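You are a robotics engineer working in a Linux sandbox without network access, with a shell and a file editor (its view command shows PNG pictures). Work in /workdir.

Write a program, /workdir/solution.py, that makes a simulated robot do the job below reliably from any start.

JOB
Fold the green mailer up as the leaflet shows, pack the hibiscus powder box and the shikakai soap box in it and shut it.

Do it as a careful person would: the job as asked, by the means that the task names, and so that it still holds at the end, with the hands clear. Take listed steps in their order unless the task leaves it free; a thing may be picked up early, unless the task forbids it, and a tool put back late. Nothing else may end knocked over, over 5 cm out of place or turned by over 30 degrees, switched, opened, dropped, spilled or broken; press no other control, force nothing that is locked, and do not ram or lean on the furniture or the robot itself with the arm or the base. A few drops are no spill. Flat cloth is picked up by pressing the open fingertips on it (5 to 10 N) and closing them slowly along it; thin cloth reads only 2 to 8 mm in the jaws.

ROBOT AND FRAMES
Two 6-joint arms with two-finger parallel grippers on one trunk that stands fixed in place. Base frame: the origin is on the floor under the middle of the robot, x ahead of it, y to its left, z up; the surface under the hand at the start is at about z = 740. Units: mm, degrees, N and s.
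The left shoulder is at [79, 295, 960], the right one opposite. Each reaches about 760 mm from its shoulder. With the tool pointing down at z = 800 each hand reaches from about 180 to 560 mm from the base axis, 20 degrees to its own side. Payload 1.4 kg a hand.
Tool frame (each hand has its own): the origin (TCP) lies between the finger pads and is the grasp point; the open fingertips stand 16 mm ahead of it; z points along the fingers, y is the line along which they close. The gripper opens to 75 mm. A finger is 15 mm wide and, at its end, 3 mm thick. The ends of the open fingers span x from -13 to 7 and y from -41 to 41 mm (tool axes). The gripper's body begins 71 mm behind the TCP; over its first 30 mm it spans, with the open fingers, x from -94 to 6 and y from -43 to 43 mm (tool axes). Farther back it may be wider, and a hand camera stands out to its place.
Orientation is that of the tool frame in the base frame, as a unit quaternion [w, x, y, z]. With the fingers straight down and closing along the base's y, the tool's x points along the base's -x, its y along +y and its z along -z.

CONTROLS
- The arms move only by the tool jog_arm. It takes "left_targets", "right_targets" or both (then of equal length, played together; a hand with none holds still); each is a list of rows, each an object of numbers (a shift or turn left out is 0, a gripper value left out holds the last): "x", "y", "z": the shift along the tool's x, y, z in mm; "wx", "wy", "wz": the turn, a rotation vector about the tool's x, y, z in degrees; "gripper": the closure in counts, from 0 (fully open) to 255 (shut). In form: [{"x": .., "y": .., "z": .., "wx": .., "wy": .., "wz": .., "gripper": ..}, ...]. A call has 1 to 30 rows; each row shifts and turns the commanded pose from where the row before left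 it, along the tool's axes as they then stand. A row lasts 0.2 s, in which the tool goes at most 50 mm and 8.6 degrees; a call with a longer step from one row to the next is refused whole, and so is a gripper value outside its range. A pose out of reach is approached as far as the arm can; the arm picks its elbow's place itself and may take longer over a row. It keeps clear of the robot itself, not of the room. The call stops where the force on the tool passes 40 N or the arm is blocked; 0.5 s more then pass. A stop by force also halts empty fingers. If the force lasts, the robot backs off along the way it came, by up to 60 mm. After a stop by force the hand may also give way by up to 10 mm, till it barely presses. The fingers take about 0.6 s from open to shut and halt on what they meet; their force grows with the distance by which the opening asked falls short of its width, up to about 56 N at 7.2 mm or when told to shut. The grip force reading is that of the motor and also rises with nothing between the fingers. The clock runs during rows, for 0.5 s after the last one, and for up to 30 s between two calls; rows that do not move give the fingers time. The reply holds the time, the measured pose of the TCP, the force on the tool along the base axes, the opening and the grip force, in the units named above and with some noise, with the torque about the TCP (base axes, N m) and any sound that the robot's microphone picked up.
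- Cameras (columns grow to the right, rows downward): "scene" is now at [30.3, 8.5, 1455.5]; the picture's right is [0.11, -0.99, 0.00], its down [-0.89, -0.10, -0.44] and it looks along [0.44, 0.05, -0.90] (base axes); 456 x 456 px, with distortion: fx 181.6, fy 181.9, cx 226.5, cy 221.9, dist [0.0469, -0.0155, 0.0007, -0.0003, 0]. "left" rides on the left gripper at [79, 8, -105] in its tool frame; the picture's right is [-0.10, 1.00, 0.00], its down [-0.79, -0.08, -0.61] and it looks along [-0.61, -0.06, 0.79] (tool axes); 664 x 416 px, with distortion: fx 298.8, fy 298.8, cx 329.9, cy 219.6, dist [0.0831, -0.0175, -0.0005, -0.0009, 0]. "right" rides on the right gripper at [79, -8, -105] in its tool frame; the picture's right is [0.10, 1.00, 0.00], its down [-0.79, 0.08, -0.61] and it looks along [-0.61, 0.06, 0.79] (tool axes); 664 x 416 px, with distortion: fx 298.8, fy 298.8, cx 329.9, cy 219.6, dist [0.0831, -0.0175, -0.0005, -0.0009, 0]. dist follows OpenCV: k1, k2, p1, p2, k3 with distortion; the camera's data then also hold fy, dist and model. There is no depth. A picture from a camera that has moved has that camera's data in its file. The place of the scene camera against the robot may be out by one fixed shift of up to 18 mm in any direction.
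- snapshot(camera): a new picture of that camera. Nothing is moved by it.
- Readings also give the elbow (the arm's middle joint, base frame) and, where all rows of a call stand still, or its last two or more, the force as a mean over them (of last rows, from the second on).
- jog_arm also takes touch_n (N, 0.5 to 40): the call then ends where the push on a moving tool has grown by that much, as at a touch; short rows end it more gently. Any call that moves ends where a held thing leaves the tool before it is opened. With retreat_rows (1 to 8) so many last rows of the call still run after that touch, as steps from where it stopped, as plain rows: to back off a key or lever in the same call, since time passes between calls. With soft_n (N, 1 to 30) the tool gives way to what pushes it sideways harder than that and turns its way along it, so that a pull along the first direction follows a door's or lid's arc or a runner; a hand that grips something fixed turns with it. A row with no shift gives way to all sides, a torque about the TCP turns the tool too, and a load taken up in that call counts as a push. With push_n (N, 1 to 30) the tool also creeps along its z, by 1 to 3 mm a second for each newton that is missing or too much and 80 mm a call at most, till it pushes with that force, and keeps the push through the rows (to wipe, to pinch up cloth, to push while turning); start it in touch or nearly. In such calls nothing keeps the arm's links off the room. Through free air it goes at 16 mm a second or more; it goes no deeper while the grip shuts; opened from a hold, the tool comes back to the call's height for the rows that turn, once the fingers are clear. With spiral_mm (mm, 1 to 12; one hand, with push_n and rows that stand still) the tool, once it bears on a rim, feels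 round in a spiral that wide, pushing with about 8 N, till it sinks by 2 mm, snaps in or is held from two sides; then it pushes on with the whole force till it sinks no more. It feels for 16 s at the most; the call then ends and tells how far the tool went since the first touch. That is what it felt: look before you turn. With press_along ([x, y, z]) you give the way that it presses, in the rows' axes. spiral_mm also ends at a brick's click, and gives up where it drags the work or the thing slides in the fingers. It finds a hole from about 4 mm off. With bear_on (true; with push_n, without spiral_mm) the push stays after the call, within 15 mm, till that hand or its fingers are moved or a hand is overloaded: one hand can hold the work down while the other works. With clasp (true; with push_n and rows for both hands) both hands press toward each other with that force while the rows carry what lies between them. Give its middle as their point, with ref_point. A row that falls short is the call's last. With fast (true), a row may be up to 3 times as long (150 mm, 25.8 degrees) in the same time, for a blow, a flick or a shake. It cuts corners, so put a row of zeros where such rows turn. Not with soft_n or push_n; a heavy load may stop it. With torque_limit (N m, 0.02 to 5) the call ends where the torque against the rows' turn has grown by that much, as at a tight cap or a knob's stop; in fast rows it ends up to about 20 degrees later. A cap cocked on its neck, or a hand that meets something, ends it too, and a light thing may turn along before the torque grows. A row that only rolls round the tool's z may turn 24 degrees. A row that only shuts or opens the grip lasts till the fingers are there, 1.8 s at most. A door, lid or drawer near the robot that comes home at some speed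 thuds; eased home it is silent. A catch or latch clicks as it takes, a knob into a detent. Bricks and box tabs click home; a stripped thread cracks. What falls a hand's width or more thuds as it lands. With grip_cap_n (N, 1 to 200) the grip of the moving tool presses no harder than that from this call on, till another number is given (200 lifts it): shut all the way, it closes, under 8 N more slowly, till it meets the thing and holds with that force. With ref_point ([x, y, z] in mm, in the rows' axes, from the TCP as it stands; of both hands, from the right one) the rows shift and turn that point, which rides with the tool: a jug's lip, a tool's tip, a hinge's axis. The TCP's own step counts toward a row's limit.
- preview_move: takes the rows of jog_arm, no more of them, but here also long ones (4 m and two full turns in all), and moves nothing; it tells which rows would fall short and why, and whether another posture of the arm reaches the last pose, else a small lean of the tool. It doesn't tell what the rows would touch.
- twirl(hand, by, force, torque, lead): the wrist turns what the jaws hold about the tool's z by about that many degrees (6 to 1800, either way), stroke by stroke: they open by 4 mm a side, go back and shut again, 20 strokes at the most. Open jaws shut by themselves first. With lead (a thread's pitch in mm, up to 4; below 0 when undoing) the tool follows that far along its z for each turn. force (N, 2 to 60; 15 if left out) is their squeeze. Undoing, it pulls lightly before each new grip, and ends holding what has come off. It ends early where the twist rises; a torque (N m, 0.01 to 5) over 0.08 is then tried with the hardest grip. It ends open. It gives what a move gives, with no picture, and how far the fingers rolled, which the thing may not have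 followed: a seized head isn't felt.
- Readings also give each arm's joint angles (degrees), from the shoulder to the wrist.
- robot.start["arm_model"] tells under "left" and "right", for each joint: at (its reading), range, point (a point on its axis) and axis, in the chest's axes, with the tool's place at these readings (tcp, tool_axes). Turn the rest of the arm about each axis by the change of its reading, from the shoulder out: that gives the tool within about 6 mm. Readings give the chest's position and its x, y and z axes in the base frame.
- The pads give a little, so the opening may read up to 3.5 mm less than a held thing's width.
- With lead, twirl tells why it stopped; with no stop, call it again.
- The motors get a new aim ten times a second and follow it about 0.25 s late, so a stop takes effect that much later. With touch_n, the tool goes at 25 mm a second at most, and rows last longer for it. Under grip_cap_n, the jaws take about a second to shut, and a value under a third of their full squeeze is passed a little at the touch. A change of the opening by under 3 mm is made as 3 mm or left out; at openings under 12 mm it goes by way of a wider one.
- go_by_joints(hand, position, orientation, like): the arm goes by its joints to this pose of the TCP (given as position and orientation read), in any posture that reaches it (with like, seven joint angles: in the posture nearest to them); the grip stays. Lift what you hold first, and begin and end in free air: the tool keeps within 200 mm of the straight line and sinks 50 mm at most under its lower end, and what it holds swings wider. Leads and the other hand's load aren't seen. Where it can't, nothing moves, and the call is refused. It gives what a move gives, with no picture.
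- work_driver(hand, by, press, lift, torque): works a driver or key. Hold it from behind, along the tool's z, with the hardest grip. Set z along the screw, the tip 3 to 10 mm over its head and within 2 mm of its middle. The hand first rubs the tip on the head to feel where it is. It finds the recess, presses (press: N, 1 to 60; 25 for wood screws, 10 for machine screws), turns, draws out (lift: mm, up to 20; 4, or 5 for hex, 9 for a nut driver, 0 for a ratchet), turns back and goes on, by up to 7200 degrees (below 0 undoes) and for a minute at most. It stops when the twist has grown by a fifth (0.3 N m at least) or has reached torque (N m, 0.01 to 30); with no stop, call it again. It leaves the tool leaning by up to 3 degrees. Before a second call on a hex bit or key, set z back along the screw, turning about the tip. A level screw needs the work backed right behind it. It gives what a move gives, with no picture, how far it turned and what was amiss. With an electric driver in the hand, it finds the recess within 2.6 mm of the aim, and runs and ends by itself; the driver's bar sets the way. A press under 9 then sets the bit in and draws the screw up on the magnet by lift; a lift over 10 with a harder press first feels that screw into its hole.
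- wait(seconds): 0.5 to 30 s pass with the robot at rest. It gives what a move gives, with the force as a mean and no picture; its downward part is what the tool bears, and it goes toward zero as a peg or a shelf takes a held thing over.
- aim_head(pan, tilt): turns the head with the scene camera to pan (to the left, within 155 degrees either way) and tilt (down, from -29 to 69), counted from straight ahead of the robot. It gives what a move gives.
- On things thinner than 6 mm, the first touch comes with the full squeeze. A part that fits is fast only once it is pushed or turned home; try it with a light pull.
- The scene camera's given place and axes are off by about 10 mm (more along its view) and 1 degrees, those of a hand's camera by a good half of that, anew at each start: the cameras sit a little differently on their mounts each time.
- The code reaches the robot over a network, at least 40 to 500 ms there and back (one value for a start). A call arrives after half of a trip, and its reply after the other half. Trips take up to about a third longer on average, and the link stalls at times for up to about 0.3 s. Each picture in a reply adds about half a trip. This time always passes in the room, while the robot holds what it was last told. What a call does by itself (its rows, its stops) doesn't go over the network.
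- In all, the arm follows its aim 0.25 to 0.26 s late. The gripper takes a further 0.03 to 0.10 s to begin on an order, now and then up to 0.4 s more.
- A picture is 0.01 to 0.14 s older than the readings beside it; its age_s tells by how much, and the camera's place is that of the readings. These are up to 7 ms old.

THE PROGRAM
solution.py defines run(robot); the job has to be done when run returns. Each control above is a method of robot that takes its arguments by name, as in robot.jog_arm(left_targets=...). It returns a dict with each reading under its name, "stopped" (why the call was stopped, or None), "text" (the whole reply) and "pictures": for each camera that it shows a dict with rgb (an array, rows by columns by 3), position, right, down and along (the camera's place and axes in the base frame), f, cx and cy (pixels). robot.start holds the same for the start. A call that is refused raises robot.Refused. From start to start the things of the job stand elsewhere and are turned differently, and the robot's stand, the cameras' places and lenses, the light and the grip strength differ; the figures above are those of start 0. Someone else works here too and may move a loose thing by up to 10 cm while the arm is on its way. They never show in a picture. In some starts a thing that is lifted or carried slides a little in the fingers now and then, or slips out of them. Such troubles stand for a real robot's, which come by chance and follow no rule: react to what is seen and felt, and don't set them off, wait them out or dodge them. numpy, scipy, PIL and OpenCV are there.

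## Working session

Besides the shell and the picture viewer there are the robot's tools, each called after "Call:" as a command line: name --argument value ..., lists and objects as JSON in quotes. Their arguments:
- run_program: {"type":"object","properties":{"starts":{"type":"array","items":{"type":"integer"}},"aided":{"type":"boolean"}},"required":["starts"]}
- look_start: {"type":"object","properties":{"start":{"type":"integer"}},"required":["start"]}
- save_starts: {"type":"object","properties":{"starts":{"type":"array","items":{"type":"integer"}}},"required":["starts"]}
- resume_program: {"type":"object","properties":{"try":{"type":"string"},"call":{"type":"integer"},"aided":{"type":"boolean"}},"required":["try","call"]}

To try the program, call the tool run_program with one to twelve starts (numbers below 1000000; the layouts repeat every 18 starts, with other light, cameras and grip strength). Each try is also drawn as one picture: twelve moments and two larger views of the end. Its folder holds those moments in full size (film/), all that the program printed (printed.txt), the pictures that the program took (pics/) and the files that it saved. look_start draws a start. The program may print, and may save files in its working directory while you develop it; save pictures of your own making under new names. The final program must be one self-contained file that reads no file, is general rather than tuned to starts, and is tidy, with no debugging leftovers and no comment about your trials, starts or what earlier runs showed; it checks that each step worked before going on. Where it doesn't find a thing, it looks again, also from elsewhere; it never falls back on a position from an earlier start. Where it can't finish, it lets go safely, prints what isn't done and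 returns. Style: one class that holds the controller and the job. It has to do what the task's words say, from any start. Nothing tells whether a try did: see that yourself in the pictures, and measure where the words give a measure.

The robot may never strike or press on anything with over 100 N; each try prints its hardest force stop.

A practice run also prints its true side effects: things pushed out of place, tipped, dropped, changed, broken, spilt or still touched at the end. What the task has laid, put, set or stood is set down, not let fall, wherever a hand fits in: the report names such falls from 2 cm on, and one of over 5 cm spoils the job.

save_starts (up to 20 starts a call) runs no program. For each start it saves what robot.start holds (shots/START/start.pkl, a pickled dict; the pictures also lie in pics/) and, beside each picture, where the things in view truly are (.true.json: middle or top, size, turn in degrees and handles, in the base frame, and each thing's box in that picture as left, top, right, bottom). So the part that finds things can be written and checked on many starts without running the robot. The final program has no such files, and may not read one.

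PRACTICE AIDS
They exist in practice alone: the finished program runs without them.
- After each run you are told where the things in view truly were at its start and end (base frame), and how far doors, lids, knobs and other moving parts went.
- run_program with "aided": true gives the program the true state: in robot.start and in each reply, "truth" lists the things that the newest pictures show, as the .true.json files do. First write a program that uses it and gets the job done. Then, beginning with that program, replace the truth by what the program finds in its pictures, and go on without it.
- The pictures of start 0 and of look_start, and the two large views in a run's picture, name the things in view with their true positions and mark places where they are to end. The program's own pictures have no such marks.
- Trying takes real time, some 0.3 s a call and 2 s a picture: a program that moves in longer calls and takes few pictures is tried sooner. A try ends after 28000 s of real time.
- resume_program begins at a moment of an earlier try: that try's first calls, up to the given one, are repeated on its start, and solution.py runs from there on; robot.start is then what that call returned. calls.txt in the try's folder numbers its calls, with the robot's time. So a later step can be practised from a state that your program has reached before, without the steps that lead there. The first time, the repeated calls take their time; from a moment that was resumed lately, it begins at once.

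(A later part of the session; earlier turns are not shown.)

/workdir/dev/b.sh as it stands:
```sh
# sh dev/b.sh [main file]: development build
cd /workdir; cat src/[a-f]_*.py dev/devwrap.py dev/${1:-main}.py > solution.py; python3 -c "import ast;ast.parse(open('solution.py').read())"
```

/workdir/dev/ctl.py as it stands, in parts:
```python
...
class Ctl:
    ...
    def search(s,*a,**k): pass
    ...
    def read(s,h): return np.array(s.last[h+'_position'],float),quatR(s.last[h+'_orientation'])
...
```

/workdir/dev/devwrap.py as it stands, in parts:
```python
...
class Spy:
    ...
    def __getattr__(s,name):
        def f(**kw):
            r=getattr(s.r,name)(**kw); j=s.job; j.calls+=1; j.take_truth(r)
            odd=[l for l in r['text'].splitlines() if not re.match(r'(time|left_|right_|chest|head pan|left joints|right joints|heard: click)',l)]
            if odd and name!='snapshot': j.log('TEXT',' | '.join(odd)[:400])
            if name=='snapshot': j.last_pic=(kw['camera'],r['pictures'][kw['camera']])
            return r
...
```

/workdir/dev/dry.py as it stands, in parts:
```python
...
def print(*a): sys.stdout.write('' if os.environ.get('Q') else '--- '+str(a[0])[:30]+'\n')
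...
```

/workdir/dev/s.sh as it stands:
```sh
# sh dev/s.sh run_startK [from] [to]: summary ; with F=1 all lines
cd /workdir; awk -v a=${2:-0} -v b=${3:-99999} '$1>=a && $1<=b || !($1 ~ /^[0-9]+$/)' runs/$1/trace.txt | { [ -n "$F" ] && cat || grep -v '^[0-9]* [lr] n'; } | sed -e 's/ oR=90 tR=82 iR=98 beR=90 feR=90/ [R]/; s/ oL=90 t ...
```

```bash
cd /workdir; python3 - <<'EOF'
p='dev/devwrap.py'; s=open(p).read()
s=s.replace("right joints|heard: click)","right joints|heard: click|stops so far)")
open(p,'w').write(s)
EOF
sed -i 's/| sed -e/| grep -v "TEXT stops so far: [0-9]*, the hardest at [0-9]* N$" | sed -e/' dev/s.sh
F=1 sh dev/s.sh 080_start13 110 124;  F=1 sh dev/s.sh 080_start13 133 135; F=1 sh dev/s.sh 080_start13 147 158; F=1 sh dev/s.sh 080_start13 170 180;  F=1 sh dev/s.sh 080_start13 201 213
```

```text
110 LOOK 0.85 5s 346,-87,-2 mv-4.0,-3.5,0.0 
110 > pry front
111 r n11 g22,-122,50 e-3,0,-2 F0,0,-0 op72.2/0 mv-4.0,-3.5,0.0   
113 r n2 g22,-122,7 e-1,0,1 F-2,0,2 op72.2/0 mv-4.0,-3.5,0.0   
114 r n1 g22,-122,7 e-1,0,1 F-1,-0,0 op72.2/0 mv-4.0,-3.5,0.0   
115 r n1 g22,-122,7 e-1,-0,-0 F-1,0,0 op72.2/0 mv-4.0,-3.5,0.0   
116 r n1 g22,-122,7 e1,1,-1 F-1,0,1 op72.2/0 mv-4.0,-3.5,0.0   
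117 r n8 g22,-86,1 e0,0,-1 F-0,0,17 op72.0/0 mv-4.0,-3.5,0.0   
118 r n5 g22,-86,1 e1,-1,-1 F-1,-1,16 op70.3/6 mv-4.0,-3.5,0.0   
119 r n8 g22,-51,3 e1,-0,-1 F-1,-2,15 op67.2/6 mv-4.0,-2.5,0.0 f=15  
120 r n4 g22,-51,3 e3,4,-5 F-3,-1,14 op48.5/0 mv-3.0,-3.5,0.0 f=3  
121 r n2 g22,-51,3 e1,-5,2 F1,-1,3 op74.8/0 mv-3.0,-4.5,0.0   
122 r n4 g22,-48,49 e0,-3,-4 F1,0,-1 op75.0/0 mv-3.0,-4.5,0.0   
123 r n10 fly 244,-279,1038 e3 mv-3.0,-4.5,0.0   
133 LOOK 0.81 5s 346,-88,-2 mv-3.1,-2.7,0.1 f=3
133 PREP front wall is  346,-88,-2 1 right leeway 12 0s
134 l n11 fly 250,293,1008 e2 mv-3.1,-2.7,0.1   
135 TEXT right hand out of reach, approached as far as the arm can: row 7 (row 7: the arm would meet the robot's body; short by 4.0 mm and 1.0 degrees)
135 SETBACK a move fell short
135 r n10 fly 130,3,1013 e0 mv-3.1,-2.7,0.1   
135 > recover
147 LOOK 0.76 5s 346,-88,-2 mv-2.9,-2.7,0.1 f=3
147 > pry front
148 r n14 g22,-122,50 e-0,-0,1 F-1,-1,-0 op72.5/0 mv-2.9,-2.7,0.1   
150 r n2 g22,-122,7 e2,0,3 F-1,0,1 op72.5/0 mv-2.9,-2.7,0.1   
151 r n1 g22,-122,7 e-1,-0,-1 F-1,-1,0 op72.5/0 mv-2.9,-2.7,0.1   
152 r n1 g22,-122,7 e-1,-1,-1 F1,1,0 op72.5/0 mv-2.9,-2.7,0.1   
153 r n1 g22,-122,7 e1,0,-0 F-1,-1,-0 op72.5/0 mv-2.9,-2.7,0.1   
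154 r n8 g22,-86,1 e1,-1,-1 F1,2,15 op72.2/0 mv-2.9,-2.7,0.1   
155 r n5 g22,-86,1 e1,-1,-1 F0,-0,14 op66.8/9 mv-2.8,-3.7,0.1   
156 r n8 g22,-54,3 e1,1,-1 F-1,-3,15 op66.1/6 mv-2.9,-2.7,0.1 f=18  
157 TEXT stops so far: 1, the hardest at 40 N | stopped in row 3 (right hand): the force on the tool passed its limit at 40 N (the readings are from after the stop); the 
157 SETBACK stopped in row 3 (right hand): the force on the tool passed its limit at 40 N (the readings are from after the stop); the commanded pose is now the measured o
157 r n4 g22,-54,3 e-1,-0,2 F1,-0,-0 op61.9/0 mv-2.9,-1.7,0.1 f=4  stopped in row 3 (right hand): the force on the tool passed its limit at 40 N (the readings are from af
157 > recover
158 r n13 fly 361,-160,819 e7 mv-2.9,-0.7,0.1   
170 LOOK 0.80 5s 346,-86,-2 mv-3.4,-2.7,-0.0 f=3 tL=-7/-0
170 > pry front
171 r n9 g22,-122,50 e-1,-0,3 F-2,0,-0 op72.5/0 mv-3.4,-2.7,-0.0   
173 r n2 g22,-122,7 e1,0,2 F0,-0,1 op72.5/0 mv-3.4,-2.7,-0.0   
174 r n1 g22,-122,7 e0,-0,-0 F-2,-1,1 op72.5/0 mv-3.4,-2.7,-0.0   
175 r n8 g22,-86,1 e1,-2,-1 F0,2,17 op72.2/0 mv-3.4,-2.7,-0.0   
176 r n5 g22,-86,1 e1,-1,-1 F-1,0,17 op68.9/9 mv-3.4,-2.7,-0.0   
177 r n8 g22,-52,3 e0,1,-1 F-1,-2,15 op68.5/8 mv-3.4,-2.7,-0.0 f=15  
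178 r n4 g22,-52,3 e2,2,-4 F2,2,15 op54.6/0 mv-2.4,-1.7,-0.0 f=4  
179 TEXT right hand out of reach, approached as far as the arm can: row 1 (row 1: the arm can't take that pose from this posture; short by 0.0 mm and 3.0 degrees) | stops
179 SETBACK a move fell short
179 r n2 g22,-52,3 e-6,-7,3 F-0,-1,3 op74.5/0 mv-3.4,-1.7,-0.0   
179 > recover
180 r n13 g22,-52,3 e3,23,16 F-4,-2,0 op74.8/0 mv-2.5,1.3,1.0   
201 LOOK 0.81 5s 339,-79,1 mv-3.3,-3.1,0.3 f=4 tL=-9/-0 feL=3/0
201 > pry front
202 r n16 g22,-122,50 e-1,-1,1 F-1,0,0 op71.8/0 mv-3.3,-3.1,0.3   
204 r n2 g22,-122,7 e1,1,0 F-1,-1,1 op71.8/0 mv-3.3,-3.1,0.3   
205 r n1 g22,-122,7 e1,1,1 F1,-0,0 op71.8/0 mv-3.3,-3.1,0.3   
206 r n1 g22,-122,7 e-1,-0,-1 F0,-0,0 op71.8/0 mv-3.3,-3.1,0.3   
207 r n1 g22,-122,7 e-1,-0,-1 F-1,-0,1 op71.8/0 mv-3.3,-3.1,0.3   
208 r n8 g22,-86,1 e-1,-1,-1 F-3,-0,16 op71.6/0 mv-3.3,-3.1,0.3   
209 r n5 g22,-86,1 e-0,-2,-1 F-2,-1,15 op68.0/9 mv-3.3,-4.1,0.3   
210 r n8 g22,-53,3 e-0,0,-1 F-1,-1,15 op67.6/6 mv-3.3,-4.1,0.3 f=15  
211 r n4 g22,-53,3 e1,4,-4 F-1,-2,15 op52.5/0 mv-3.3,-4.1,0.3 f=5  
212 r n2 g22,-53,3 e-2,-5,2 F2,-0,4 op74.8/0 mv-3.3,-4.1,0.3   
213 r n4 g22,-50,49 e2,-5,-2 F1,0,-2 op75.0/0 mv-3.3,-4.1,0.3   
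```

```bash
cd /workdir; sh dev/s.sh 080_start2 | grep -v 'COURSE\|GLANCE'
```

```text
40 CAL 311,-14,-108 mv1.7,-3.2,0.0 -0.4,0.1,0.5,0.3,-1.0,-3.3,0.0,0.0,0.4,8.3,-0.5,2.2,0.2,-0.5,0.8,-1.4,6.7,-0.4,-0.6,-0.1 -0.1,-0.3,0.2,-2.9,-0.2,-2.0,0.1,0.0,0.6,-8.7,
40 SAVE the front wall is not up t74 real53
40 > park shikakai soap box
46 BOX shik 282,212,40 true 278,211,749,-140,0
47 > pick left shikakai soap box 282,212,40
56 > put left shikakai soap box 520,340,-20
61 > drag
72 > drag
82 > drag
91 PREP front wall is  434,-121,-142 -1 right leeway 14 57s
95 LOOK 0.89 5s 433,-118,-142 mv-2.4,-1.0,-0.6 
95 > pry front
112 LOOK 0.90 6s 433,-117,-142 mv-3.4,-4.3,-0.5 f=8
112 > take_edge front
130 LOOK 0.85 7s 433,-121,-142 mv-3.1,-4.9,-0.5 f=86 feR=-9 feL=-7
130 SAVE the back wall is not up t313 real199
130 > park hibiscus powder box
132 BOX hibi 335,312,161 true 332,310,749,-19,0
134 > pick left hibiscus powder box 335,312,341
142 > put left hibiscus powder box 260,300,60
146 > carry
162 LOOK 0.91 8s 367,-25,-91 mv1.0,-5.2,0.1 f=86 feR=-7 feL=-7
162 PREP back wall is n 367,-25,-91 1 right leeway 8 39s
167 LOOK 0.91 5s 367,-26,-91 mv0.1,-4.8,-0.0 f=86 feR=-9 feL=-8
167 > pry wingR
183 LOOK 0.91 4s 366,-26,-91 mv0.1,-2.6,0.3 f=87 feR=-8 wR=3 feL=-8
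183 SETBACK the wing did not lift
183 > recover
190 LOOK 0.92 4s 367,-28,-91 mv-1.6,-3.6,0.2 f=86 feR=-8 wR=3 feL=-7
190 PREP back wall is n 367,-28,-91 1 right leeway 9 2s
195 LOOK 0.89 5s 365,-26,-91 mv0.3,-1.9,0.3 f=87 tR=44/0 feR=-8 wR=4 feL=-8
195 > pry wingR
212 LOOK 0.88 6s 367,-25,-91 mv1.1,-5.1,0.1 f=86 oR=-8/0 tR=19/0 feR=-8 wR=9 feL=-8
212 > hold_down
221 LOOK 0.90 6s 370,-29,-91 mv-0.4,-5.0,0.2 f=86 oR=-5/0 tR=11/0 feR=-9 wR=9 feL=-8
231 > hold_down
246 LOOK 0.93 6s 370,-29,-91 mv-0.8,-3.7,-0.5 f=86 b=84 oR=-3/0 tR=5/0 feR=-8 feL=-8
246 SAVE the right ears are not in t585 real374
246 > carry
261 LOOK 0.85 7s 402,-21,-83 mv-1.1,-3.9,0.2 f=86 b=81 oR=-2/0 tR=3/0 feR=-8 feL=-8
261 PREP right ears are 402,-21,-83 1 right leeway 14 22s
262 > hold_front
273 LOOK 0.40 8s 402,-20,-83 mv-0.1,-4.7,0.4 f=88 b=81 feR=-7 feL=-9
273 > push_ear back
281 > push_ear front
296 LOOK 0.95 8s 401,-19,-83 mv-0.1,-2.8,0.2 f=87 b=70 oR=-3/0 tR=4/0 beR=88 feR=95 beL=-2 feL=-7
296 SAVE the left ears are not in t727 real485
296 > carry
309 LOOK 0.79 8s 420,-21,-90 mv0.6,-2.7,-0.0 f=88 b=70 oR=-3/0 tR=4/0 beR=89 feR=95 feL=-8
309 PREP left ears are  420,-21,-90 -1 left leeway 14 24s
310 > hold_front
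321 LOOK 0.87 11s 423,-23,-90 mv1.6,-5.7,0.2 f=88 b=71 oR=-4/0 tR=5/0 beR=88 feR=96 feL=-7
321 > push_ear back
329 > push_ear front
344 LOOK 0.92 8s 421,-21,-90 mv0.1,-3.2,-0.7 f=88 b=70 beR=88 feR=94 beL=88 feL=95
344 SAVE the right side is not locked t875 real602
344 > carry
357 LOOK 0.92 5s 439,98,-98 mv-0.6,-4.1,-0.4 f=87 b=70 oR=-2/0 tR=4/0 beR=89 feR=95 beL=88 feL=94
357 PREP right side is  439,98,-98 1 right leeway 12 21s
358 > hold_front
372 LOOK 0.83 9s 438,100,-98 mv2.1,-2.4,0.5 f=89 b=70 oR=-3/0 tR=5/0 beR=88 feR=94 beL=89 feL=95
372 > nudge_back
377 > pry innerR
394 LOOK 0.91 9s 440,98,-98 mv1.1,-5.1,1.0 f=89 b=85 oR=-2/0 tR=4/-2 iR=9 beR=88 feR=93 wR=4 beL=87 feL=96
394 > crease_side
394 > take_edge innerR
409 LOOK 0.86 7s 439,100,-98 mv1.8,-3.7,0.7 f=88 b=85 oR=38 iR=12 beR=88 feR=94 wR=4 beL=86/88 feL=93
409 > roll_side
415 > seat_side
438 LOOK 0.76 6s 440,99,-98 mv0.4,-5.7,-0.5 f=88 b=88 oR=90 tR=82/80 iR=98 beR=90 feR=90 wR=3 beL=87 feL=93
438 SAVE the left side is not locked t1117 real789
438 > park shikakai soap box
440 BOX shik 522,342,-22 true 517,340,749,159,0
442 > pick left shikakai soap box 522,342,-22
449 > put left shikakai soap box 560,320,-20
455 > carry
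469 LOOK 0.88 5s 521,-18,-75 mv1.3,-3.8,-0.3 f=89 b=88 oR=90 tR=82/80 iR=98 beR=90 feR=90 wR=2 beL=88 feL=94
469 PREP left side is n 521,-18,-75 -1 left leeway 12 34s
470 > hold_front
484 LOOK 0.12 6s 524,-20,-74 mv2.1,-5.0,0.6 f=89 b=88 oR=90 tR=82/80 iR=98 beR=90 feR=90 wR=2 beL=87 feL=93
484 > pry innerR
501 LOOK 0.89 9s 525,-19,-75 mv2.1,-6.0,0.5 f=89 b=87 oR=90 tR=82/80 iR=98 beR=90 feR=90 wR=3 iL=9 beL=88 feL=93
501 > crease_side
501 > take_edge innerR
516 LOOK 0.89 10s 525,-19,-75 mv1.6,-4.7,0.0 f=89 b=87 oR=90 tR=82/80 iR=98 beR=90 feR=90 wR=2 oL=38 iL=12 beL=88 feL=92/94
516 > roll_side
524 > seat_side
531 TEXT stops so far: 1 | stopped in row 7 (left hand): the arm was blocked; the commanded pose is now the measured one
531 SETBACK stopped in row 7 (left hand): the arm was blocked; the commanded pose is now the measured one
531 > recover
532 TEXT stops so far: 1
533 TEXT stops so far: 1
534 TEXT stops so far: 1
535 TEXT stops so far: 1
536 TEXT stops so far: 1
537 TEXT stops so far: 1
538 TEXT stops so far: 1
540 TEXT stops so far: 1
541 LOOK 0.88 5s 522,-11,-77 mv2.5,-5.1,-0.4 f=88 b=89 oR=90 tR=82/80 iR=98 beR=90 feR=90 wR=2 oL=91 tL=81 iL=107/98 beL=88 feL=88
541 PREP left side is n 522,-11,-77 -1 left leeway 13 0s
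542 TEXT stops so far: 1
542 > hold_front
543 TEXT stops so far: 1
545 TEXT stops so far: 1
546 TEXT stops so far: 1
547 TEXT stops so far: 1
548 TEXT stops so far: 1
549 TEXT stops so far: 1
550 TEXT stops so far: 1
552 TEXT stops so far: 1
553 LOOK 0.57 7s 525,-8,-77 mv-0.2,-7.1,-0.4 f=89 b=89 oR=90 tR=82/80 iR=98 beR=90 feR=90 wR=2 oL=90 tL=81 iL=107/98 beL=87/90 feL=83/90
553 > roll_side
554 TEXT stops so far: 1
555 TEXT stops so far: 1
555 SETBACK the hand is held up by something
555 > recover
556 TEXT stops so far: 1
557 TEXT stops so far: 1
558 TEXT stops so far: 1
559 TEXT stops so far: 1
560 TEXT stops so far: 1
561 TEXT stops so far: 1
562 TEXT stops so far: 1
564 TEXT stops so far: 1
565 LOOK 0.85 5s 537,-23,-81 mv1.2,-6.6,-0.3 f=88 b=89 oR=90 tR=82/80 iR=98 beR=90 feR=90 wR=3 oL=90 tL=81 iL=107/98 beL=87/90 feL=79/90
565 PREP left side is n 537,-23,-81 -1 left leeway 13 0s
566 TEXT stops so far: 1
566 > hold_front
567 TEXT stops so far: 1
569 TEXT stops so far: 1
570 TEXT stops so far: 1
571 TEXT stops so far: 1
572 TEXT stops so far: 1
573 TEXT stops so far: 1
574 TEXT stops so far: 1
575 TEXT stops so far: 1
576 TEXT stops so far: 1
578 TEXT stops so far: 1
579 LOOK 0.53 6s 539,-23,-81 mv2.3,-4.8,-0.0 f=89 b=89 oR=90 tR=82/80 iR=98 beR=90 feR=90 oL=90 tL=80 iL=108/98 beL=83/90 feL=83/90
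579 > roll_side
580 TEXT stops so far: 1
581 TEXT stops so far: 1
581 SETBACK the hand is held up by something
581 > recover
582 TEXT stops so far: 1
583 TEXT stops so far: 1
584 TEXT stops so far: 1
585 TEXT stops so far: 1
586 TEXT stops so far: 1
587 TEXT stops so far: 1
588 TEXT stops so far: 1
590 TEXT stops so far: 1
591 LOOK 0.80 5s 545,-29,-84 mv0.9,-5.1,-0.6 f=88 b=89 oR=90 tR=82/80 iR=98 beR=90 feR=90 wR=3 oL=89 tL=42/81 iL=108/98 beL=83/90 feL=83/90
591 PREP left side is n 545,-29,-84 -1 left leeway 13 0s
592 TEXT stops so far: 1
592 > hold_front
593 TEXT stops so far: 1
595 TEXT stops so far: 1
596 TEXT stops so far: 1
597 TEXT stops so far: 1
598 TEXT stops so far: 1
599 TEXT stops so far: 1
600 TEXT stops so far: 1
601 TEXT stops so far: 1
602 TEXT stops so far: 1
604 TEXT stops so far: 1
605 LOOK 0.22 8s 550,-27,-83 mv-0.2,-6.7,-0.5 f=89 b=90 oR=90 tR=82/80 iR=98 beR=90 feR=90 wR=2 oL=88 tL=11/81 iL=115/98 beL=82/90 feL=80/90
605 > roll_side
606 TEXT stops so far: 1
607 TEXT stops so far: 1
608 TEXT stops so far: 1
609 TEXT stops so far: 1
610 TEXT stops so far: 1
611 TEXT stops so far: 1
612 TEXT stops so far: 1
613 TEXT stops so far: 1
613 > seat_side
614 TEXT stops so far: 1
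615 TEXT stops so far: 1
616 TEXT stops so far: 1
617 TEXT stops so far: 1
618 TEXT stops so far: 1
619 TEXT stops so far: 1
620 TEXT stops so far: 1
621 TEXT stops so far: 1
622 TEXT stops so far: 1
623 TEXT stops so far: 1
624 TEXT stops so far: 1
625 TEXT stops so far: 1
626 TEXT stops so far: 1
627 TEXT stops so far: 1
628 TEXT stops so far: 1
629 TEXT stops so far: 1
630 TEXT stops so far: 1
631 TEXT stops so far: 1
632 TEXT stops so far: 1
633 TEXT stops so far: 1
634 TEXT stops so far: 1
635 TEXT stops so far: 1
636 TEXT stops so far: 1
637 TEXT stops so far: 1
638 TEXT stops so far: 1
639 TEXT stops so far: 1
640 TEXT stops so far: 1
641 TEXT stops so far: 1
643 TEXT stops so far: 1
644 LOOK 0.58 9s 545,-17,-83 mv0.8,-4.9,0.0 f=89 b=89 oR=90 tR=82/80 iR=98 beR=90 feR=90 wR=5/2 oL=89 tL=46/91 iL=80/88 beL=83/90 feL=84/90
644 PREP left side is n 545,-17,-83 -1 left leeway 12 0s
645 TEXT stops so far: 1
645 > hold_front
646 TEXT stops so far: 1
647 TEXT stops so far: 1
649 TEXT stops so far: 1
650 TEXT stops so far: 1
651 TEXT stops so far: 1
652 TEXT stops so far: 1
653 TEXT stops so far: 1
654 TEXT stops so far: 1
655 TEXT stops so far: 1
656 TEXT stops so far: 1
658 TEXT stops so far: 1
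659 LOOK 0.70 11s 547,-18,-83 mv1.4,-4.4,0.1 f=89 b=90 oR=90 tR=82/80 iR=98 beR=90 feR=90 wR=1 oL=88 tL=34/91 iL=72/89 beL=83/90 feL=84/90
659 > roll_side
660 TEXT stops so far: 1
661 TEXT stops so far: 1
662 TEXT stops so far: 1
663 TEXT stops so far: 1
664 TEXT stops so far: 1
665 TEXT stops so far: 1
666 TEXT stops so far: 1
667 TEXT stops so far: 1
667 > seat_side
668 TEXT stops so far: 1
669 TEXT stops so far: 1
670 TEXT stops so far: 1
671 TEXT stops so far: 1
672 TEXT stops so far: 1
673 TEXT stops so far: 1
674 TEXT stops so far: 1
675 TEXT stops so far: 1
676 TEXT stops so far: 1
677 TEXT stops so far: 1
678 TEXT stops so far: 1
679 TEXT stops so far: 1
680 TEXT stops so far: 1
681 TEXT stops so far: 1
682 TEXT stops so far: 1
683 TEXT stops so far: 1
684 TEXT stops so far: 1
685 TEXT stops so far: 1
686 TEXT stops so far: 1
687 TEXT stops so far: 1
688 TEXT stops so far: 1
689 TEXT stops so far: 1
690 TEXT stops so far: 1
692 TEXT stops so far: 1
693 LOOK 0.86 5s 546,-18,-83 mv1.5,-3.6,-0.4 f=89 b=89 oR=90 tR=82/80 iR=98 beR=90 feR=90 wR=2 oL=90 tL=88 iL=99/92 beL=80/90 feL=84/90
693 > recover
694 TEXT stops so far: 1
695 TEXT stops so far: 1
696 TEXT stops so far: 1
697 TEXT stops so far: 1
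697 END real1227
```

```bash
cd /workdir; sh dev/s.sh 080_start11 | grep -v 'COURSE'
```

```text
40 CAL 456,-267,95 mv0.7,-5.3,0.4 -0.2,-0.1,0.2,0.2,-1.1,1.2,0.0,0.0,0.3,-1.2,4.7,-1.8,0.1,-0.5,-4.3,2.3,-1.6,0.8,0.2,-0.2 -0.2,0.3,0.2,0.7,-0.8,4.8,0.0,0.0,0.4,-0.4,-3.7
40 SAVE the front wall is not up t66 real49
40 > park shikakai soap box
42 BOX shik 584,-34,44 true 588,-36,749,-136,0
43 > pick right shikakai soap box 584,-34,44
52 > put right shikakai soap box 640,-200,20
57 > drag
68 GLANCE 416,-216,78 mv1.1,-5.1,-0.2
68 > drag
79 GLANCE 395,-141,58 mv2.0,-5.0,0.6
79 > drag
88 GLANCE 363,-143,47 mv2.5,-5.0,0.6
88 > drag
98 GLANCE 353,-145,45 mv3.0,-5.0,-0.0
98 > drag
109 GLANCE 371,-154,39 mv3.1,-4.8,-0.1
109 > drag
118 GLANCE 361,-150,37 mv3.0,-4.8,0.3
118 > drag
129 GLANCE 352,-145,35 mv3.3,-4.3,0.5
129 PREP front wall is  352,-145,35 1 right leeway 10 94s
133 LOOK 0.82 6s 354,-145,35 mv1.3,-3.2,0.2 
133 > pry front
149 LOOK 0.85 5s 351,-145,35 mv3.4,-4.6,0.3 f=9 feL=-4/0
149 > take_edge front
168 LOOK 0.90 5s 347,-147,34 mv3.6,-4.0,0.7 f=86 feR=-9 feL=-10
168 SAVE the back wall is not up t364 real226
168 > park hibiscus powder box
170 BOX hibi 593,136,11 true 598,135,749,-169,0
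172 > pick left hibiscus powder box 593,136,11
181 > put left hibiscus powder box 700,200,0
187 > carry
203 LOOK 0.93 4s 341,-61,-83 mv0.1,2.7,0.6 f=87 feR=-10 feL=-10
203 > carry
216 SETBACK there is no free way for the arm
216 > recover
223 LOOK 0.85 6s 358,-21,-98 mv1.0,4.1,0.5 f=87 feR=-7/-10 feL=-10
223 PREP back wall is n 358,-21,-98 -1 left leeway 6 2s
228 LOOK 0.85 5s 359,-23,-98 mv0.8,2.9,-0.8 f=86 feR=-9 feL=-10
228 > pry wingR
243 LOOK 0.90 5s 361,-24,-98 mv-0.1,1.2,-0.2 f=86 feR=-9 feL=-10
243 SETBACK the wing did not lift
243 > recover
250 LOOK 0.91 6s 360,-23,-98 mv-1.0,1.8,-0.2 f=86 feR=-8/-10 feL=-10
250 PREP back wall is n 360,-23,-98 -1 left leeway 6 2s
255 LOOK 0.91 5s 362,-23,-98 mv-1.3,0.4,-0.3 f=86 feR=-9 feL=-10
255 > pry wingR
272 LOOK 0.90 7s 361,-24,-98 mv0.5,0.6,-0.1 f=86 feR=-8 feL=-10 wL=6
272 > hold_down
281 LOOK 0.91 8s 361,-23,-98 mv0.5,4.0,-0.2 f=86 feR=-8 feL=-10 wL=6
291 > hold_down
304 LOOK 0.55 7s 361,-23,-99 mv0.3,3.3,-0.8 f=86 b=84 feR=-9 feL=-10
304 SAVE the right ears are not in t690 real438
304 > carry
318 LOOK 0.92 7s 401,-20,-83 mv1.8,2.4,0.7 f=87 b=80 beR=-2 feR=-9 feL=-10
318 PREP right ears are 401,-20,-83 1 right leeway 14 22s
319 > hold_front
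332 LOOK 0.92 7s 401,-19,-82 mv2.3,3.4,0.5 f=88 b=80 feR=-9 tL=-5/-0 feL=-11
332 > push_ear back
340 > push_ear front
353 LOOK 0.93 8s 402,-19,-82 mv2.4,2.0,0.3 f=87 b=71 beR=88 feR=96 feL=-10
353 SAVE the left ears are not in t838 real550
353 > carry
366 LOOK 0.92 8s 421,-42,-90 mv0.9,2.8,0.6 f=87 b=72 beR=88 feR=96 feL=-9
366 PREP left ears are  421,-42,-90 -1 left leeway 14 24s
367 > hold_front
380 LOOK 0.22 9s 423,-42,-90 mv0.3,3.4,-0.7 f=88 b=72 beR=88 feR=98 feL=-9
380 > push_ear back
388 > push_ear front
401 SETBACK jog_arm was refused: row 6 steps farther than a row can; nothing moved
401 > recover
407 TEXT right hand out of reach, approached as far as the arm can: row 4 (row 4: joint 6 at its end (1 is at the shoulder); short by 11.0 mm and 5.0 degrees)
407 SETBACK a move fell short
407 > recover
415 LOOK 0.91 5s 424,-41,-90 mv-1.5,2.2,0.1 f=87 b=69 beR=87 feR=96 beL=85 feL=94/92
415 SAVE the right side is not locked t1011 real671
415 > carry
429 LOOK 0.94 7s 458,58,-97 mv1.0,3.4,0.2 f=87 b=70 beR=87 feR=95 beL=85 feL=93
429 PREP right side is  458,58,-97 1 right leeway 14 20s
430 > hold_front
441 LOOK 0.73 10s 458,60,-97 mv3.3,3.7,0.6 lift2,3 f=89/92 b=73/70 tuck=3/0 oR=3/0 beR=93/88 feR=96 wR=28/0 tL=-8/-0 beL=85 feL=100/92
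441 > nudge_back
446 > pry innerR
463 LOOK 0.67 8s 456,60,-96 mv4.8,4.4,0.4 lift3,4 f=89/92 b=86/82 tuck=-3/0 oR=5/-2 iR=7/16 beR=88 feR=96 wR=73/0 tL=-9/-0 beL=84 feL=102/92
463 > crease_side
463 > take_edge innerR
485 LOOK 0.50 35s 458,61,-96 mv5.2,4.0,-1.0 lift4,5 f=88/92 b=86/82 oR=47/36 iR=8/13 beR=99/88 feR=100/96 wR=52/0 tL=-9/-0 beL=89/84 feL=95/92
485 > roll_side
491 > seat_side
529 LOOK 0.85 8s 456,58,-96 mv1.8,4.0,-0.1 f=87 b=80 oR=51 tR=52/39 iR=56/70 beR=86 feR=96/90 beL=85 feL=92
529 PREP right side is  456,58,-96 1 right leeway 14 0s
530 > hold_front
541 LOOK 0.64 10s 452,60,-93 mv4.5,7.4,-1.6 lift3,4 f=89/92 b=77 tuck=-8/0 oR=52 tR=49/39 iR=58/70 beR=88 feR=96/90 beL=88/84 feL=92
541 > nudge_back
546 > roll_side
554 TEXT stopped in row 8 (right hand): the held thing left the tool; the commanded pose is now the measured one
554 SETBACK stopped in row 8 (right hand): the held thing left the tool; the commanded pose is now the measured one
554 > recover
564 LOOK 0.78 6s 458,59,-95 mv2.2,2.6,-0.0 f=87 b=81 oR=88/24 tR=78/39 iR=75/70 beR=87/71 feR=100/90 beL=85 feL=92
564 PREP right side is  458,59,-95 1 right leeway 14 0s
565 > hold_front
585 LOOK 0.06 29s 455,62,-93 mv5.6,4.9,-1.3 lift4,5 f=89/92 b=85/80 oR=28/24 tR=124/39 iR=88/70 beR=65/71 feR=110/90 wR=106/1 tL=-4/-0 beL=88/84 feL=105/91
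585 > roll_side
593 > seat_side
596 TEXT stops so far: 1, the hardest at 42 N | stopped in row 22 (right hand): the force on the tool passed its limit at 42 N (the readings are from after the stop); the
596 SETBACK stopped in row 22 (right hand): the force on the tool passed its limit at 42 N (the readings are from after the stop); the commanded pose is now the measured 
596 > recover
606 LOOK 0.49 6s 452,79,-98 mv0.7,3.9,-0.3 f=83 b=78 oR=74/17 tR=82/34 iR=98/84 beR=52/88 feR=105/100 wR=116/1 beL=81/84 feL=88/91 wL=2
606 > carry
621 LOOK 0.79 6s 464,66,-97 mv2.1,2.4,0.1 f=87 b=79 oR=22/17 tR=72/34 iR=97/84 beR=89 feR=101 wR=-3/1 beL=83 feL=90
621 PREP right side is  464,66,-97 1 right leeway 14 16s
621 > hold_front
637 LOOK 0.60 23s 461,68,-96 mv4.2,5.2,0.1 lift3,4 f=90/92 b=78 oR=20/17 tR=18/34 iR=96/84 beR=87 feR=100 oL=-3/0 beL=81/84 feL=93 wL=6/1
637 > nudge_back
642 > roll_side
649 > seat_side
684 LOOK 0.42 6s 462,63,-96 mv0.7,2.7,-0.3 f=87 b=80 oR=20/7 tR=84/37 iR=96/85 beR=88 feR=90 beL=84 feL=90
684 SETBACK there is no room to work
684 > recover
692 LOOK 0.88 4s 463,64,-96 mv1.4,2.6,-0.2 f=87 b=81 oR=4/7 tR=29/37 iR=96/85 beR=87 feR=89 beL=84 feL=92
692 > recover
696 END real1244
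```

```bash
cd /workdir; sed -i 's/| grep -v "TEXT stops so far: [^"]*"/| grep -v "TEXT stops so far: [0-9]*\\(, the hardest at [0-9]* N\\)\\?$"/' dev/s.sh; for k in 0 2 11; do python3 - $k <<'EOF'
import sys,re
L=open(f'/workdir/runs/080_start{sys.argv[1]}/trace.txt').read().splitlines()
L=[l for l in L if 'TEXT stops' not in l]
for i,l in enumerate(L):
    if '> pry' in l:
        j=i
        while not re.search(r'op\d+\.\d/[3-9]|op\d+\.\d/1\d',L[j]) and j<i+8: j+=1
        print(sys.argv[1],l)
        for m in L[j-1:j+4]: print('    ',m[:110])
EOF
done
```

```text
0 108 > pry front
     115 l n12 g22,-86,1 e0,-1,0 F6,-1,16 op72.5/0 mv-3.6,2.5,0.3   
     116 l n5 g22,-86,1 e0,-2,0 F-1,0,16 op68.8/8 mv-3.0,1.7,0.3   
     117 l n8 g22,-52,3 e1,2,-1 F5,-1,16 op50.8/0 mv-3.0,1.7,0.3   
     118 l n2 g22,-52,3 e0,-8,1 F0,-1,17 op74.1/0 mv-3.0,1.7,0.3   
     119 l n5 g22,-55,49 e-2,-4,-7 F0,1,-1 op74.5/0 mv-3.0,1.7,0.3   
0 135 > pry front
     141 l n12 g22,-86,1 e0,-3,0 F-1,1,15 op72.0/0 mv-3.2,2.9,0.5   
     142 l n5 g22,-86,1 e1,-4,0 F2,-1,16 op61.0/8 mv-3.2,2.9,0.5   
     143 l n7 g22,-60,3 e1,-0,-0 F-0,-1,17 op60.7/7 mv-3.2,2.9,0.5 front=14  
     144 l n5 g22,-60,3 e1,1,-0 F1,-1,17 op59.3/12 mv-3.2,2.9,0.5 front=24  
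     146 l n2 g22,-60,3 e1,-4,2 F2,-1,17 op74.3/0 mv-3.2,2.9,0.5 front=9  
0 190 > pry wingR
     197 r n21 g108,186,1 e1,-3,-3 F1,-1,16 op63.0/0 mv-4.2,1.9,0.9   
     198 r n5 g108,186,1 e1,-3,-3 F-0,-1,17 op59.1/6 mv-4.1,2.9,-0.1   
     199 r n8 g78,186,3 e1,-3,-3 F1,-1,15 op53.8/7 mv-5.0,3.0,-0.1 wR=15  
     200 r n4 g78,186,3 e1,-3,-6 F-1,2,13 op35.0/0 mv-4.2,1.9,-0.1 wR=3  
     201 r n2 g78,186,3 e14,-3,1 F2,-2,18 op74.3/0 mv-4.2,1.9,-0.1   
0 218 > pry wingR
     224 r n20 g108,186,1 e3,-3,-3 F-0,-1,18 op62.6/0 mv-6.7,2.1,0.7   
     225 r n5 g108,186,1 e1,-3,-3 F1,-2,18 op56.4/6 mv-5.6,3.0,0.7   
     226 r n8 g81,186,3 e-1,-3,-3 F2,-4,17 op53.4/7 mv-5.6,3.0,0.7 wR=19  
     227 r n4 g81,186,3 e-2,-2,-3 F0,-1,17 op50.8/9 mv-5.7,2.0,0.7 wR=30  
     229 r n2 g81,186,3 e8,-2,2 F1,-2,17 op74.1/0 mv-5.7,2.0,0.7 wR=12  
0 411 > pry innerR
     415 r n14 g196,0,1 e2,-1,-1 F-1,-0,16 op64.9/0 mv-5.7,1.7,0.5   
     416 r n5 g196,0,1 e2,-1,-1 F1,-0,17 op59.3/8 mv-5.7,1.7,0.5   
     417 r n7 g168,0,3 e-0,-2,-1 F3,-2,16 op59.1/7 mv-5.7,1.7,0.5 iR=13  
     418 r n4 g168,0,3 e-2,-1,-0 F2,-1,15 op56.4/9 mv-5.7,1.7,0.5 iR=23  
     419 r n3 g168,0,3 e-3,-1,-1 F2,-1,18 op56.4/9 mv-5.7,1.7,0.5 iR=31  
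0 505 > pry innerR
     511 l n17 g196,0,1 e-0,-3,-1 F-2,1,15 op64.6/0 mv4.8,-1.0,0.1   
     512 l n5 g196,0,1 e4,-4,-2 F1,-0,16 op49.2/8 mv4.8,-1.0,0.1   
     513 l n7 g178,0,3 e-3,-3,0 F2,-1,17 op49.2/8 mv4.8,-1.0,0.1 iR=11 wR=-3  
     514 TEXT stopped in row 3 (left hand): the held thing left the tool; the commanded pose is now the measured on
     514 SETBACK stopped in row 3 (left hand): the held thing left the tool; the commanded pose is now the measured
0 537 > pry innerR
     542 l n17 g196,0,1 e-0,-4,-2 F-1,1,18 op65.1/0 mv6.5,0.4,-0.0   
     543 l n5 g196,0,1 e2,-5,-2 F1,-0,18 op54.1/8 mv6.5,0.4,-0.0   
     544 l n7 g173,0,3 e-2,-5,-1 F3,-3,18 op54.1/8 mv6.5,0.4,-0.0 iR=13  
     545 l n4 g173,0,3 e-5,-3,1 F2,-2,18 op54.1/8 mv6.5,0.4,-0.0 iR=23  
     546 l n3 g173,0,3 e-6,-2,1 F4,-2,18 op54.1/8 mv6.5,0.4,-0.0 iR=31  
2 95 > pry front
     102 r n10 g22,-86,1 e1,0,-1 F-1,-0,17 op72.0/0 mv-2.4,-1.0,-0.6   
     103 r n5 g22,-86,1 e1,-0,-1 F-1,-1,16 op65.5/8 mv-2.7,-3.9,-0.6   
     104 r n8 g22,-56,3 e1,1,-1 F-5,-2,17 op62.8/9 mv-2.6,-2.4,-0.6 front=13  
     105 r n5 g22,-56,3 e1,2,-1 F-5,-3,16 op62.3/7 mv-2.6,-2.4,-0.6 front=25  
     107 r n2 g22,-56,3 e3,-9,1 F-0,-3,17 op74.2/0 mv-0.7,-4.8,-0.6 front=7  
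2 167 > pry wingR
     174 r n19 g108,186,1 e1,-3,-2 F1,-4,16 op63.2/0 mv0.1,-4.8,-0.0   
     175 r n5 g108,186,1 e1,-2,-2 F1,-2,18 op61.4/7 mv0.1,-4.8,-0.0   
     176 r n8 g76,186,3 e1,-3,-2 F2,-2,16 op58.2/6 mv0.1,-4.8,-0.0 wR=15  
     177 r n4 g76,186,3 e-4,-3,-6 F3,-4,17 op36.3/0 mv0.1,-4.8,-0.0 wR=3  
     178 r n2 g76,186,3 e13,-3,2 F1,-1,18 op74.2/0 mv1.1,-4.8,-0.0   
2 195 > pry wingR
     202 r n19 g108,186,1 e0,-2,-1 F0,1,16 op63.0/0 mv0.3,-1.9,0.3   
     203 r n5 g108,186,1 e0,-2,-2 F1,-1,17 op61.0/6 mv1.3,-1.9,0.3   
     204 r n8 g76,186,3 e1,-2,-2 F2,-2,15 op58.2/7 mv1.3,-1.9,0.3 wR=19  
     205 r n4 g76,186,3 e3,-1,-3 F2,-3,17 op51.8/6 mv0.4,-2.9,0.3 wR=30  
     207 r n2 g76,186,3 e13,-1,1 F2,0,18 op74.1/0 mv0.4,-2.9,0.3 wR=5  
2 377 > pry innerR
     383 r n15 g196,0,1 e3,-2,-0 F1,-1,19 op64.8/0 mv2.1,-2.4,-0.5   
     384 r n5 g196,0,1 e3,-2,-0 F2,-1,18 op59.0/8 mv2.1,-2.4,-0.5   
     385 r n7 g168,0,3 e-0,-2,0 F3,-3,18 op58.7/7 mv2.1,-2.4,0.5 iR=13  
     386 r n4 g168,0,3 e-1,-2,-0 F1,-1,16 op56.8/13 mv2.1,-2.4,0.5 iR=23  
     387 r n3 g168,0,3 e-2,-2,0 F3,-2,18 op56.2/10 mv2.1,-2.4,0.5 iR=31  
2 484 > pry innerR
     490 l n17 g196,0,1 e2,-2,-2 F3,-1,16 op64.9/0 mv2.1,-5.0,0.6   
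     491 l n5 g196,0,1 e3,-3,-2 F2,1,16 op53.7/11 mv2.1,-5.0,0.6   
     492 l n7 g173,0,3 e-1,-2,-1 F3,-2,16 op53.7/10 mv2.1,-5.0,0.6 iR=13 wR=-4  
     493 l n4 g173,0,3 e-4,-0,0 F-1,-0,16 op53.6/10 mv2.1,-5.0,0.6 lid=-2 iR=23  
     494 l n3 g173,0,3 e-5,-1,1 F4,-3,17 op53.6/10 mv2.1,-5.0,0.6 iR=30  
11 133 > pry front
     139 r n9 g22,-86,1 e0,1,-1 F1,-1,18 op71.6/0 mv1.3,-3.2,0.2   
     140 r n5 g22,-86,1 e0,0,-1 F1,-1,17 op67.6/7 mv1.5,-4.6,0.2   
     141 r n8 g22,-53,3 e1,1,-1 F3,-1,17 op62.4/12 mv1.3,-3.2,0.2 front=14  
     142 r n5 g22,-53,3 e1,2,-2 F-1,-2,17 op61.7/8 mv1.3,-3.2,0.2 front=25  
     144 r n2 g22,-53,3 e1,-4,1 F-0,-1,18 op73.9/0 mv1.3,-3.2,0.2 front=9  
11 228 > pry wingR
     236 l n5 g108,186,1 e8,-2,-4 F1,1,16 op33.0/2 mv-0.2,3.1,0.2   
     237 l n7 g104,186,3 e-5,-2,-5 F1,-3,16 op32.5/0 mv-0.2,3.1,0.2   
     238 l n2 g104,186,3 e13,-1,0 F3,0,18 op74.3/0 mv-0.2,3.1,0.2   
     239 l n6 g107,186,49 e6,2,-6 F-1,1,-1 op75.0/0 mv-0.2,3.1,0.2   
     240 l n9 fly 262,43,988 e2 mv-0.2,3.1,0.2   
11 255 > pry wingR
     262 l n22 g108,186,1 e1,-2,-5 F-1,1,16 op62.8/0 mv-1.3,0.4,-0.3   
     263 l n5 g108,186,1 e1,-3,-6 F1,-1,16 op51.7/7 mv-1.3,0.4,-0.3   
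     264 l n8 g86,186,3 e-3,-2,-5 F-1,1,16 op49.6/12 mv-1.3,0.4,-0.3 wR=14  
     265 l n5 g86,186,3 e-5,-2,-4 F1,2,15 op49.6/12 mv-1.3,0.4,-0.3 wR=24  
     267 l n2 g86,186,3 e5,-1,0 F2,-1,17 op74.3/0 mv-1.3,0.4,-0.3 wR=5  
11 446 > pry innerR
     452 r n16 g196,0,1 e-0,-4,0 F2,-2,18 op65.7/0 mv4.4,2.8,0.6 lift3,4 oR=-6 tR=2 iR=2  
     453 r n5 g196,0,1 e-1,-4,0 F2,-0,18 op65.1/13 mv4.4,2.8,0.6 lift3,4   
     454 r n7 g162,0,3 e1,-3,1 F1,-1,19 op61.3/12 mv4.4,2.8,0.6 lift3,4 back=83 tR=6 iR=14  
     455 r n4 g162,0,3 e0,-2,1 F4,-3,19 op60.7/9 mv4.4,2.8,0.6 lift3,4 iR=25  
     456 r n3 g162,0,3 e1,-2,0 F2,-3,17 op57.5/7 mv4.4,2.8,0.6 lift3,4 tR=3 iR=36  
```

```bash
cd /workdir; F=1 sh dev/s.sh 080_start11 429 446; echo; F=1 sh dev/s.sh 080_start2 516 533; echo;  F=1 sh dev/s.sh 080_start0 442 474
```

```text
429 LOOK 0.94 7s 458,58,-97 mv1.0,3.4,0.2 f=87 b=70 beR=87 feR=95 beL=85 feL=93
429 PREP right side is  458,58,-97 1 right leeway 14 20s
430 l n7 fly 252,294,1008 e3 mv1.0,3.4,0.2   
430 > hold_front
431 l n16 g-42,-61,110 e-1,0,1 F-0,-1,0 op31.9/0 mv1.0,3.4,0.2   
433 l n2 g-42,-60,76 e-0,1,2 F0,-2,0 op31.9/0 mv1.0,3.4,0.2   
434 l n1 g-42,-60,76 e-0,-0,-0 F-0,1,0 op31.9/0 mv1.0,3.4,0.2   
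435 l n5 g-42,-58,36 e1,1,-0 F-1,2,2 op31.9/0 mv1.0,3.4,0.2   
436 l n4 g-42,-57,36 e1,0,-1 F0,-1,1 op2.3/58 mv1.9,4.5,0.2   
437 l n16 g-42,-57,35 e-0,-4,-5 F-1,0,15 op2.3/58 mv1.9,4.5,1.2 lift2,2 f=91  
438 r n4 fly 420,12,909 e2 mv1.9,4.5,1.2 lift2,3   
440 r n21 fly 456,-94,927 e3 mv2.0,3.5,1.2 lift2,3   
441 LOOK 0.73 10s 458,60,-97 mv3.3,3.7,0.6 lift2,3 f=89/92 b=73/70 tuck=3/0 oR=3/0 beR=93/88 feR=96 wR=28/0 tL=-8/-0 beL=85 feL=100/92
441 > nudge_back
442 r n26 g190,124,136 e-0,1,4 F-0,0,0 op0.0/41 mv4.4,2.8,0.6 lift3,4   
443 r n3 g105,124,116 e2,-1,2 F1,-5,2 op0.0/42 mv4.4,2.8,0.6 lift3,4   
444 r n15 g105,44,131 e3,3,-3 F-1,3,-2 op0.0/42 mv4.4,2.8,0.6 lift3,4 b=92 wR=5  
445 r n13 g105,91,126 e-1,-1,2 F-0,-2,-0 op0.0/42 mv4.4,2.8,0.6 lift3,4 b=85 wR=2  
446 r n4 g190,103,144 e0,-2,-5 F-1,-1,-1 op0.0/42 mv4.4,2.8,0.6 lift3,4   
446 > pry innerR

516 LOOK 0.89 10s 525,-19,-75 mv1.6,-4.7,0.0 f=89 b=87 oR=90 tR=82/80 iR=98 beR=90 feR=90 wR=2 oL=38 iL=12 beL=88 feL=92/94
516 > roll_side
517 l n11 g217,3,100 e-0,1,0 F1,-0,0 op20.0/0 mv1.6,-4.7,0.0   
518 l n2 g192,3,60 e1,-4,-1 F0,-0,2 op20.0/0 mv1.6,-4.7,0.0   
519 l n1 g192,3,60 e0,2,2 F1,0,-0 op20.0/0 mv1.6,-4.7,0.0   
520 l n1 g192,3,60 e1,2,1 F0,-1,3 op20.0/0 mv1.6,-4.7,0.0   
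521 l n1 g192,3,60 e-0,-0,-1 F0,1,0 op20.0/0 mv1.6,-4.7,0.0   
522 l n3 g175,3,74 e1,-2,-5 F2,0,1 op20.0/0 mv1.6,-4.7,0.0   
523 l n19 g48,3,63 e-1,-1,-6 F4,-3,2 op74.9/1 mv1.6,-4.7,0.0 oR=90 beR=90 tR=70 iR=36  
524 l n15 g65,3,27 e1,-1,-1 F-0,-0,3 op30.2/1 mv1.6,-4.7,0.0 feR=90 tR=99 iR=52  
524 > seat_side
525 l n8 g91,3,24 e1,-1,4 F0,-0,2 op8.6/58 mv1.3,-3.7,0.0 tR=77 iR=103  
526 l n6 g91,3,24 e0,-1,4 F-0,-0,3 op9.1/15 mv1.3,-3.7,0.0   
527 l n23 g91,3,28 e1,-2,-3 F2,-1,12 op9.1/15 mv1.3,-3.7,0.0   
528 l n16 g91,3,28 e2,-5,-6 F-0,0,19 op9.2/15 mv1.3,-3.7,0.0 b=89 tR=80 iR=100 CLICK 
529 l n9 g91,3,28 e4,-6,-11 F-1,1,20 op9.2/16 mv1.3,-3.7,0.0   
530 l n7 g91,3,28 e5,-7,-17 F-1,1,21 op9.3/16 mv1.3,-3.7,0.0   
531 TEXT stops so far: 1 | stopped in row 7 (left hand): the arm was blocked; the commanded pose is now the measured one
531 SETBACK stopped in row 7 (left hand): the arm was blocked; the commanded pose is now the measured one
531 l n7 g91,3,28 e-0,1,-18 F1,-0,-0 op9.1/15 mv-0.4,-1.1,0.0   stopped in row 7 (left hand): the arm was blocked; the commanded pose is now the measured one
531 > recover
532 l n13 fly 465,56,812 e12 mv0.1,-3.0,0.0 iR=98  
533 r n13 fly 482,-112,830 e9 mv0.1,-3.0,0.0   

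442 LOOK 0.90 10s 399,19,-97 mv-5.1,2.4,0.3 f=89 b=85 oR=37 iR=12 beR=87 feR=94 wR=3 tL=-5/-0 beL=86 feL=96
442 > roll_side
443 r n12 g218,3,99 e1,-2,2 F-0,-0,0 op20.0/0 mv-5.1,2.4,0.3   
444 r n2 g193,3,59 e1,-2,2 F0,-1,-3 op20.0/0 mv-5.1,2.4,0.3   
445 r n1 g193,3,59 e-0,-0,1 F0,-0,1 op20.0/0 mv-5.1,2.4,0.3   
446 r n1 g193,3,59 e-0,-0,-1 F1,-0,1 op20.0/0 mv-5.1,2.4,0.3   
447 r n1 g193,3,59 e-0,-0,-1 F1,-1,-2 op20.0/0 mv-5.1,2.4,0.3   
448 r n3 g176,3,73 e0,2,-1 F1,1,-2 op20.0/0 mv-5.1,2.4,0.3   
449 r n18 g48,3,63 e1,-2,-5 F0,1,0 op75.0/0 mv-5.1,2.4,0.3 oR=90 beR=91 tR=71 iR=35  
450 r n15 g65,3,27 e1,1,3 F-0,-0,4 op29.7/1 mv-5.1,2.4,0.3 b=86 feR=91 tR=96 iR=53  
450 > seat_side
451 r n8 g91,3,24 e1,1,6 F1,-0,5 op8.7/24 mv-5.2,3.4,0.3 beR=90 tR=69 iR=111  
452 r n6 g91,3,24 e1,1,6 F1,-0,4 op8.7/24 mv-5.2,3.4,0.3   
453 r n18 g91,3,30 e1,-0,-1 F-1,0,12 op8.7/24 mv-5.2,3.4,0.3   
454 r n13 g91,3,30 e3,-1,-3 F-1,0,19 op8.7/24 mv-5.2,3.4,0.3   
455 r n7 g91,3,30 e6,-3,-5 F-0,-1,21 op8.7/24 mv-5.2,3.4,0.3 tR=71 iR=109  
456 r n6 g91,3,30 e6,-4,-5 F-1,1,23 op9.0/25 mv-5.2,3.4,0.3   
457 r n6 g91,3,30 e8,-5,-10 F-0,-0,26 op9.0/24 mv-5.2,3.4,0.3 tR=80 iR=100 CLICK 
459 r n42 g91,3,20 e1,2,8 F3,-3,6 op9.0/25 mv-5.2,3.4,0.3 b=88  
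460 r n4 g91,3,24 e2,1,-1 F1,-0,-0 op14.0/0 mv-5.2,3.4,0.3   
461 r n8 g91,3,24 e1,1,-1 F1,-1,-1 op8.5/56 mv-5.2,3.4,0.3   
462 r n6 g91,3,24 e1,0,-1 F1,-1,-0 op9.2/18 mv-5.2,3.4,0.3   
463 r n19 g91,3,23 e2,-0,-2 F0,-1,12 op9.2/18 mv-5.2,3.4,0.3   
464 r n13 g91,3,23 e4,-2,-3 F1,-1,19 op9.2/18 mv-5.2,3.4,0.3   
465 r n7 g91,3,23 e6,-4,-5 F1,-1,23 op9.2/17 mv-5.2,3.4,0.3   
466 r n6 g91,3,23 e6,-4,-7 F0,-0,23 op9.2/17 mv-5.2,3.4,0.3   
467 r n6 g91,3,23 e7,-5,-13 F-1,1,24 op9.2/18 mv-5.2,3.4,0.3   
469 r n42 g91,3,10 e2,1,4 F3,-2,2 op9.2/15 mv-5.2,3.4,0.3   
470 r n7 g91,3,110 e1,2,-3 F-0,-0,-2 op26.0/0 mv-5.2,3.4,0.3 lid=0 wR=2  
471 l n13 g-42,-57,113 e1,-1,-3 F1,0,-1 op30.1/0 mv-5.1,2.4,0.3   
472 l n12 fly 445,174,975 e2 mv-5.1,2.4,0.3   
474 l n7 fly 250,292,1007 e4 mv-5.1,2.4,0.3   
```

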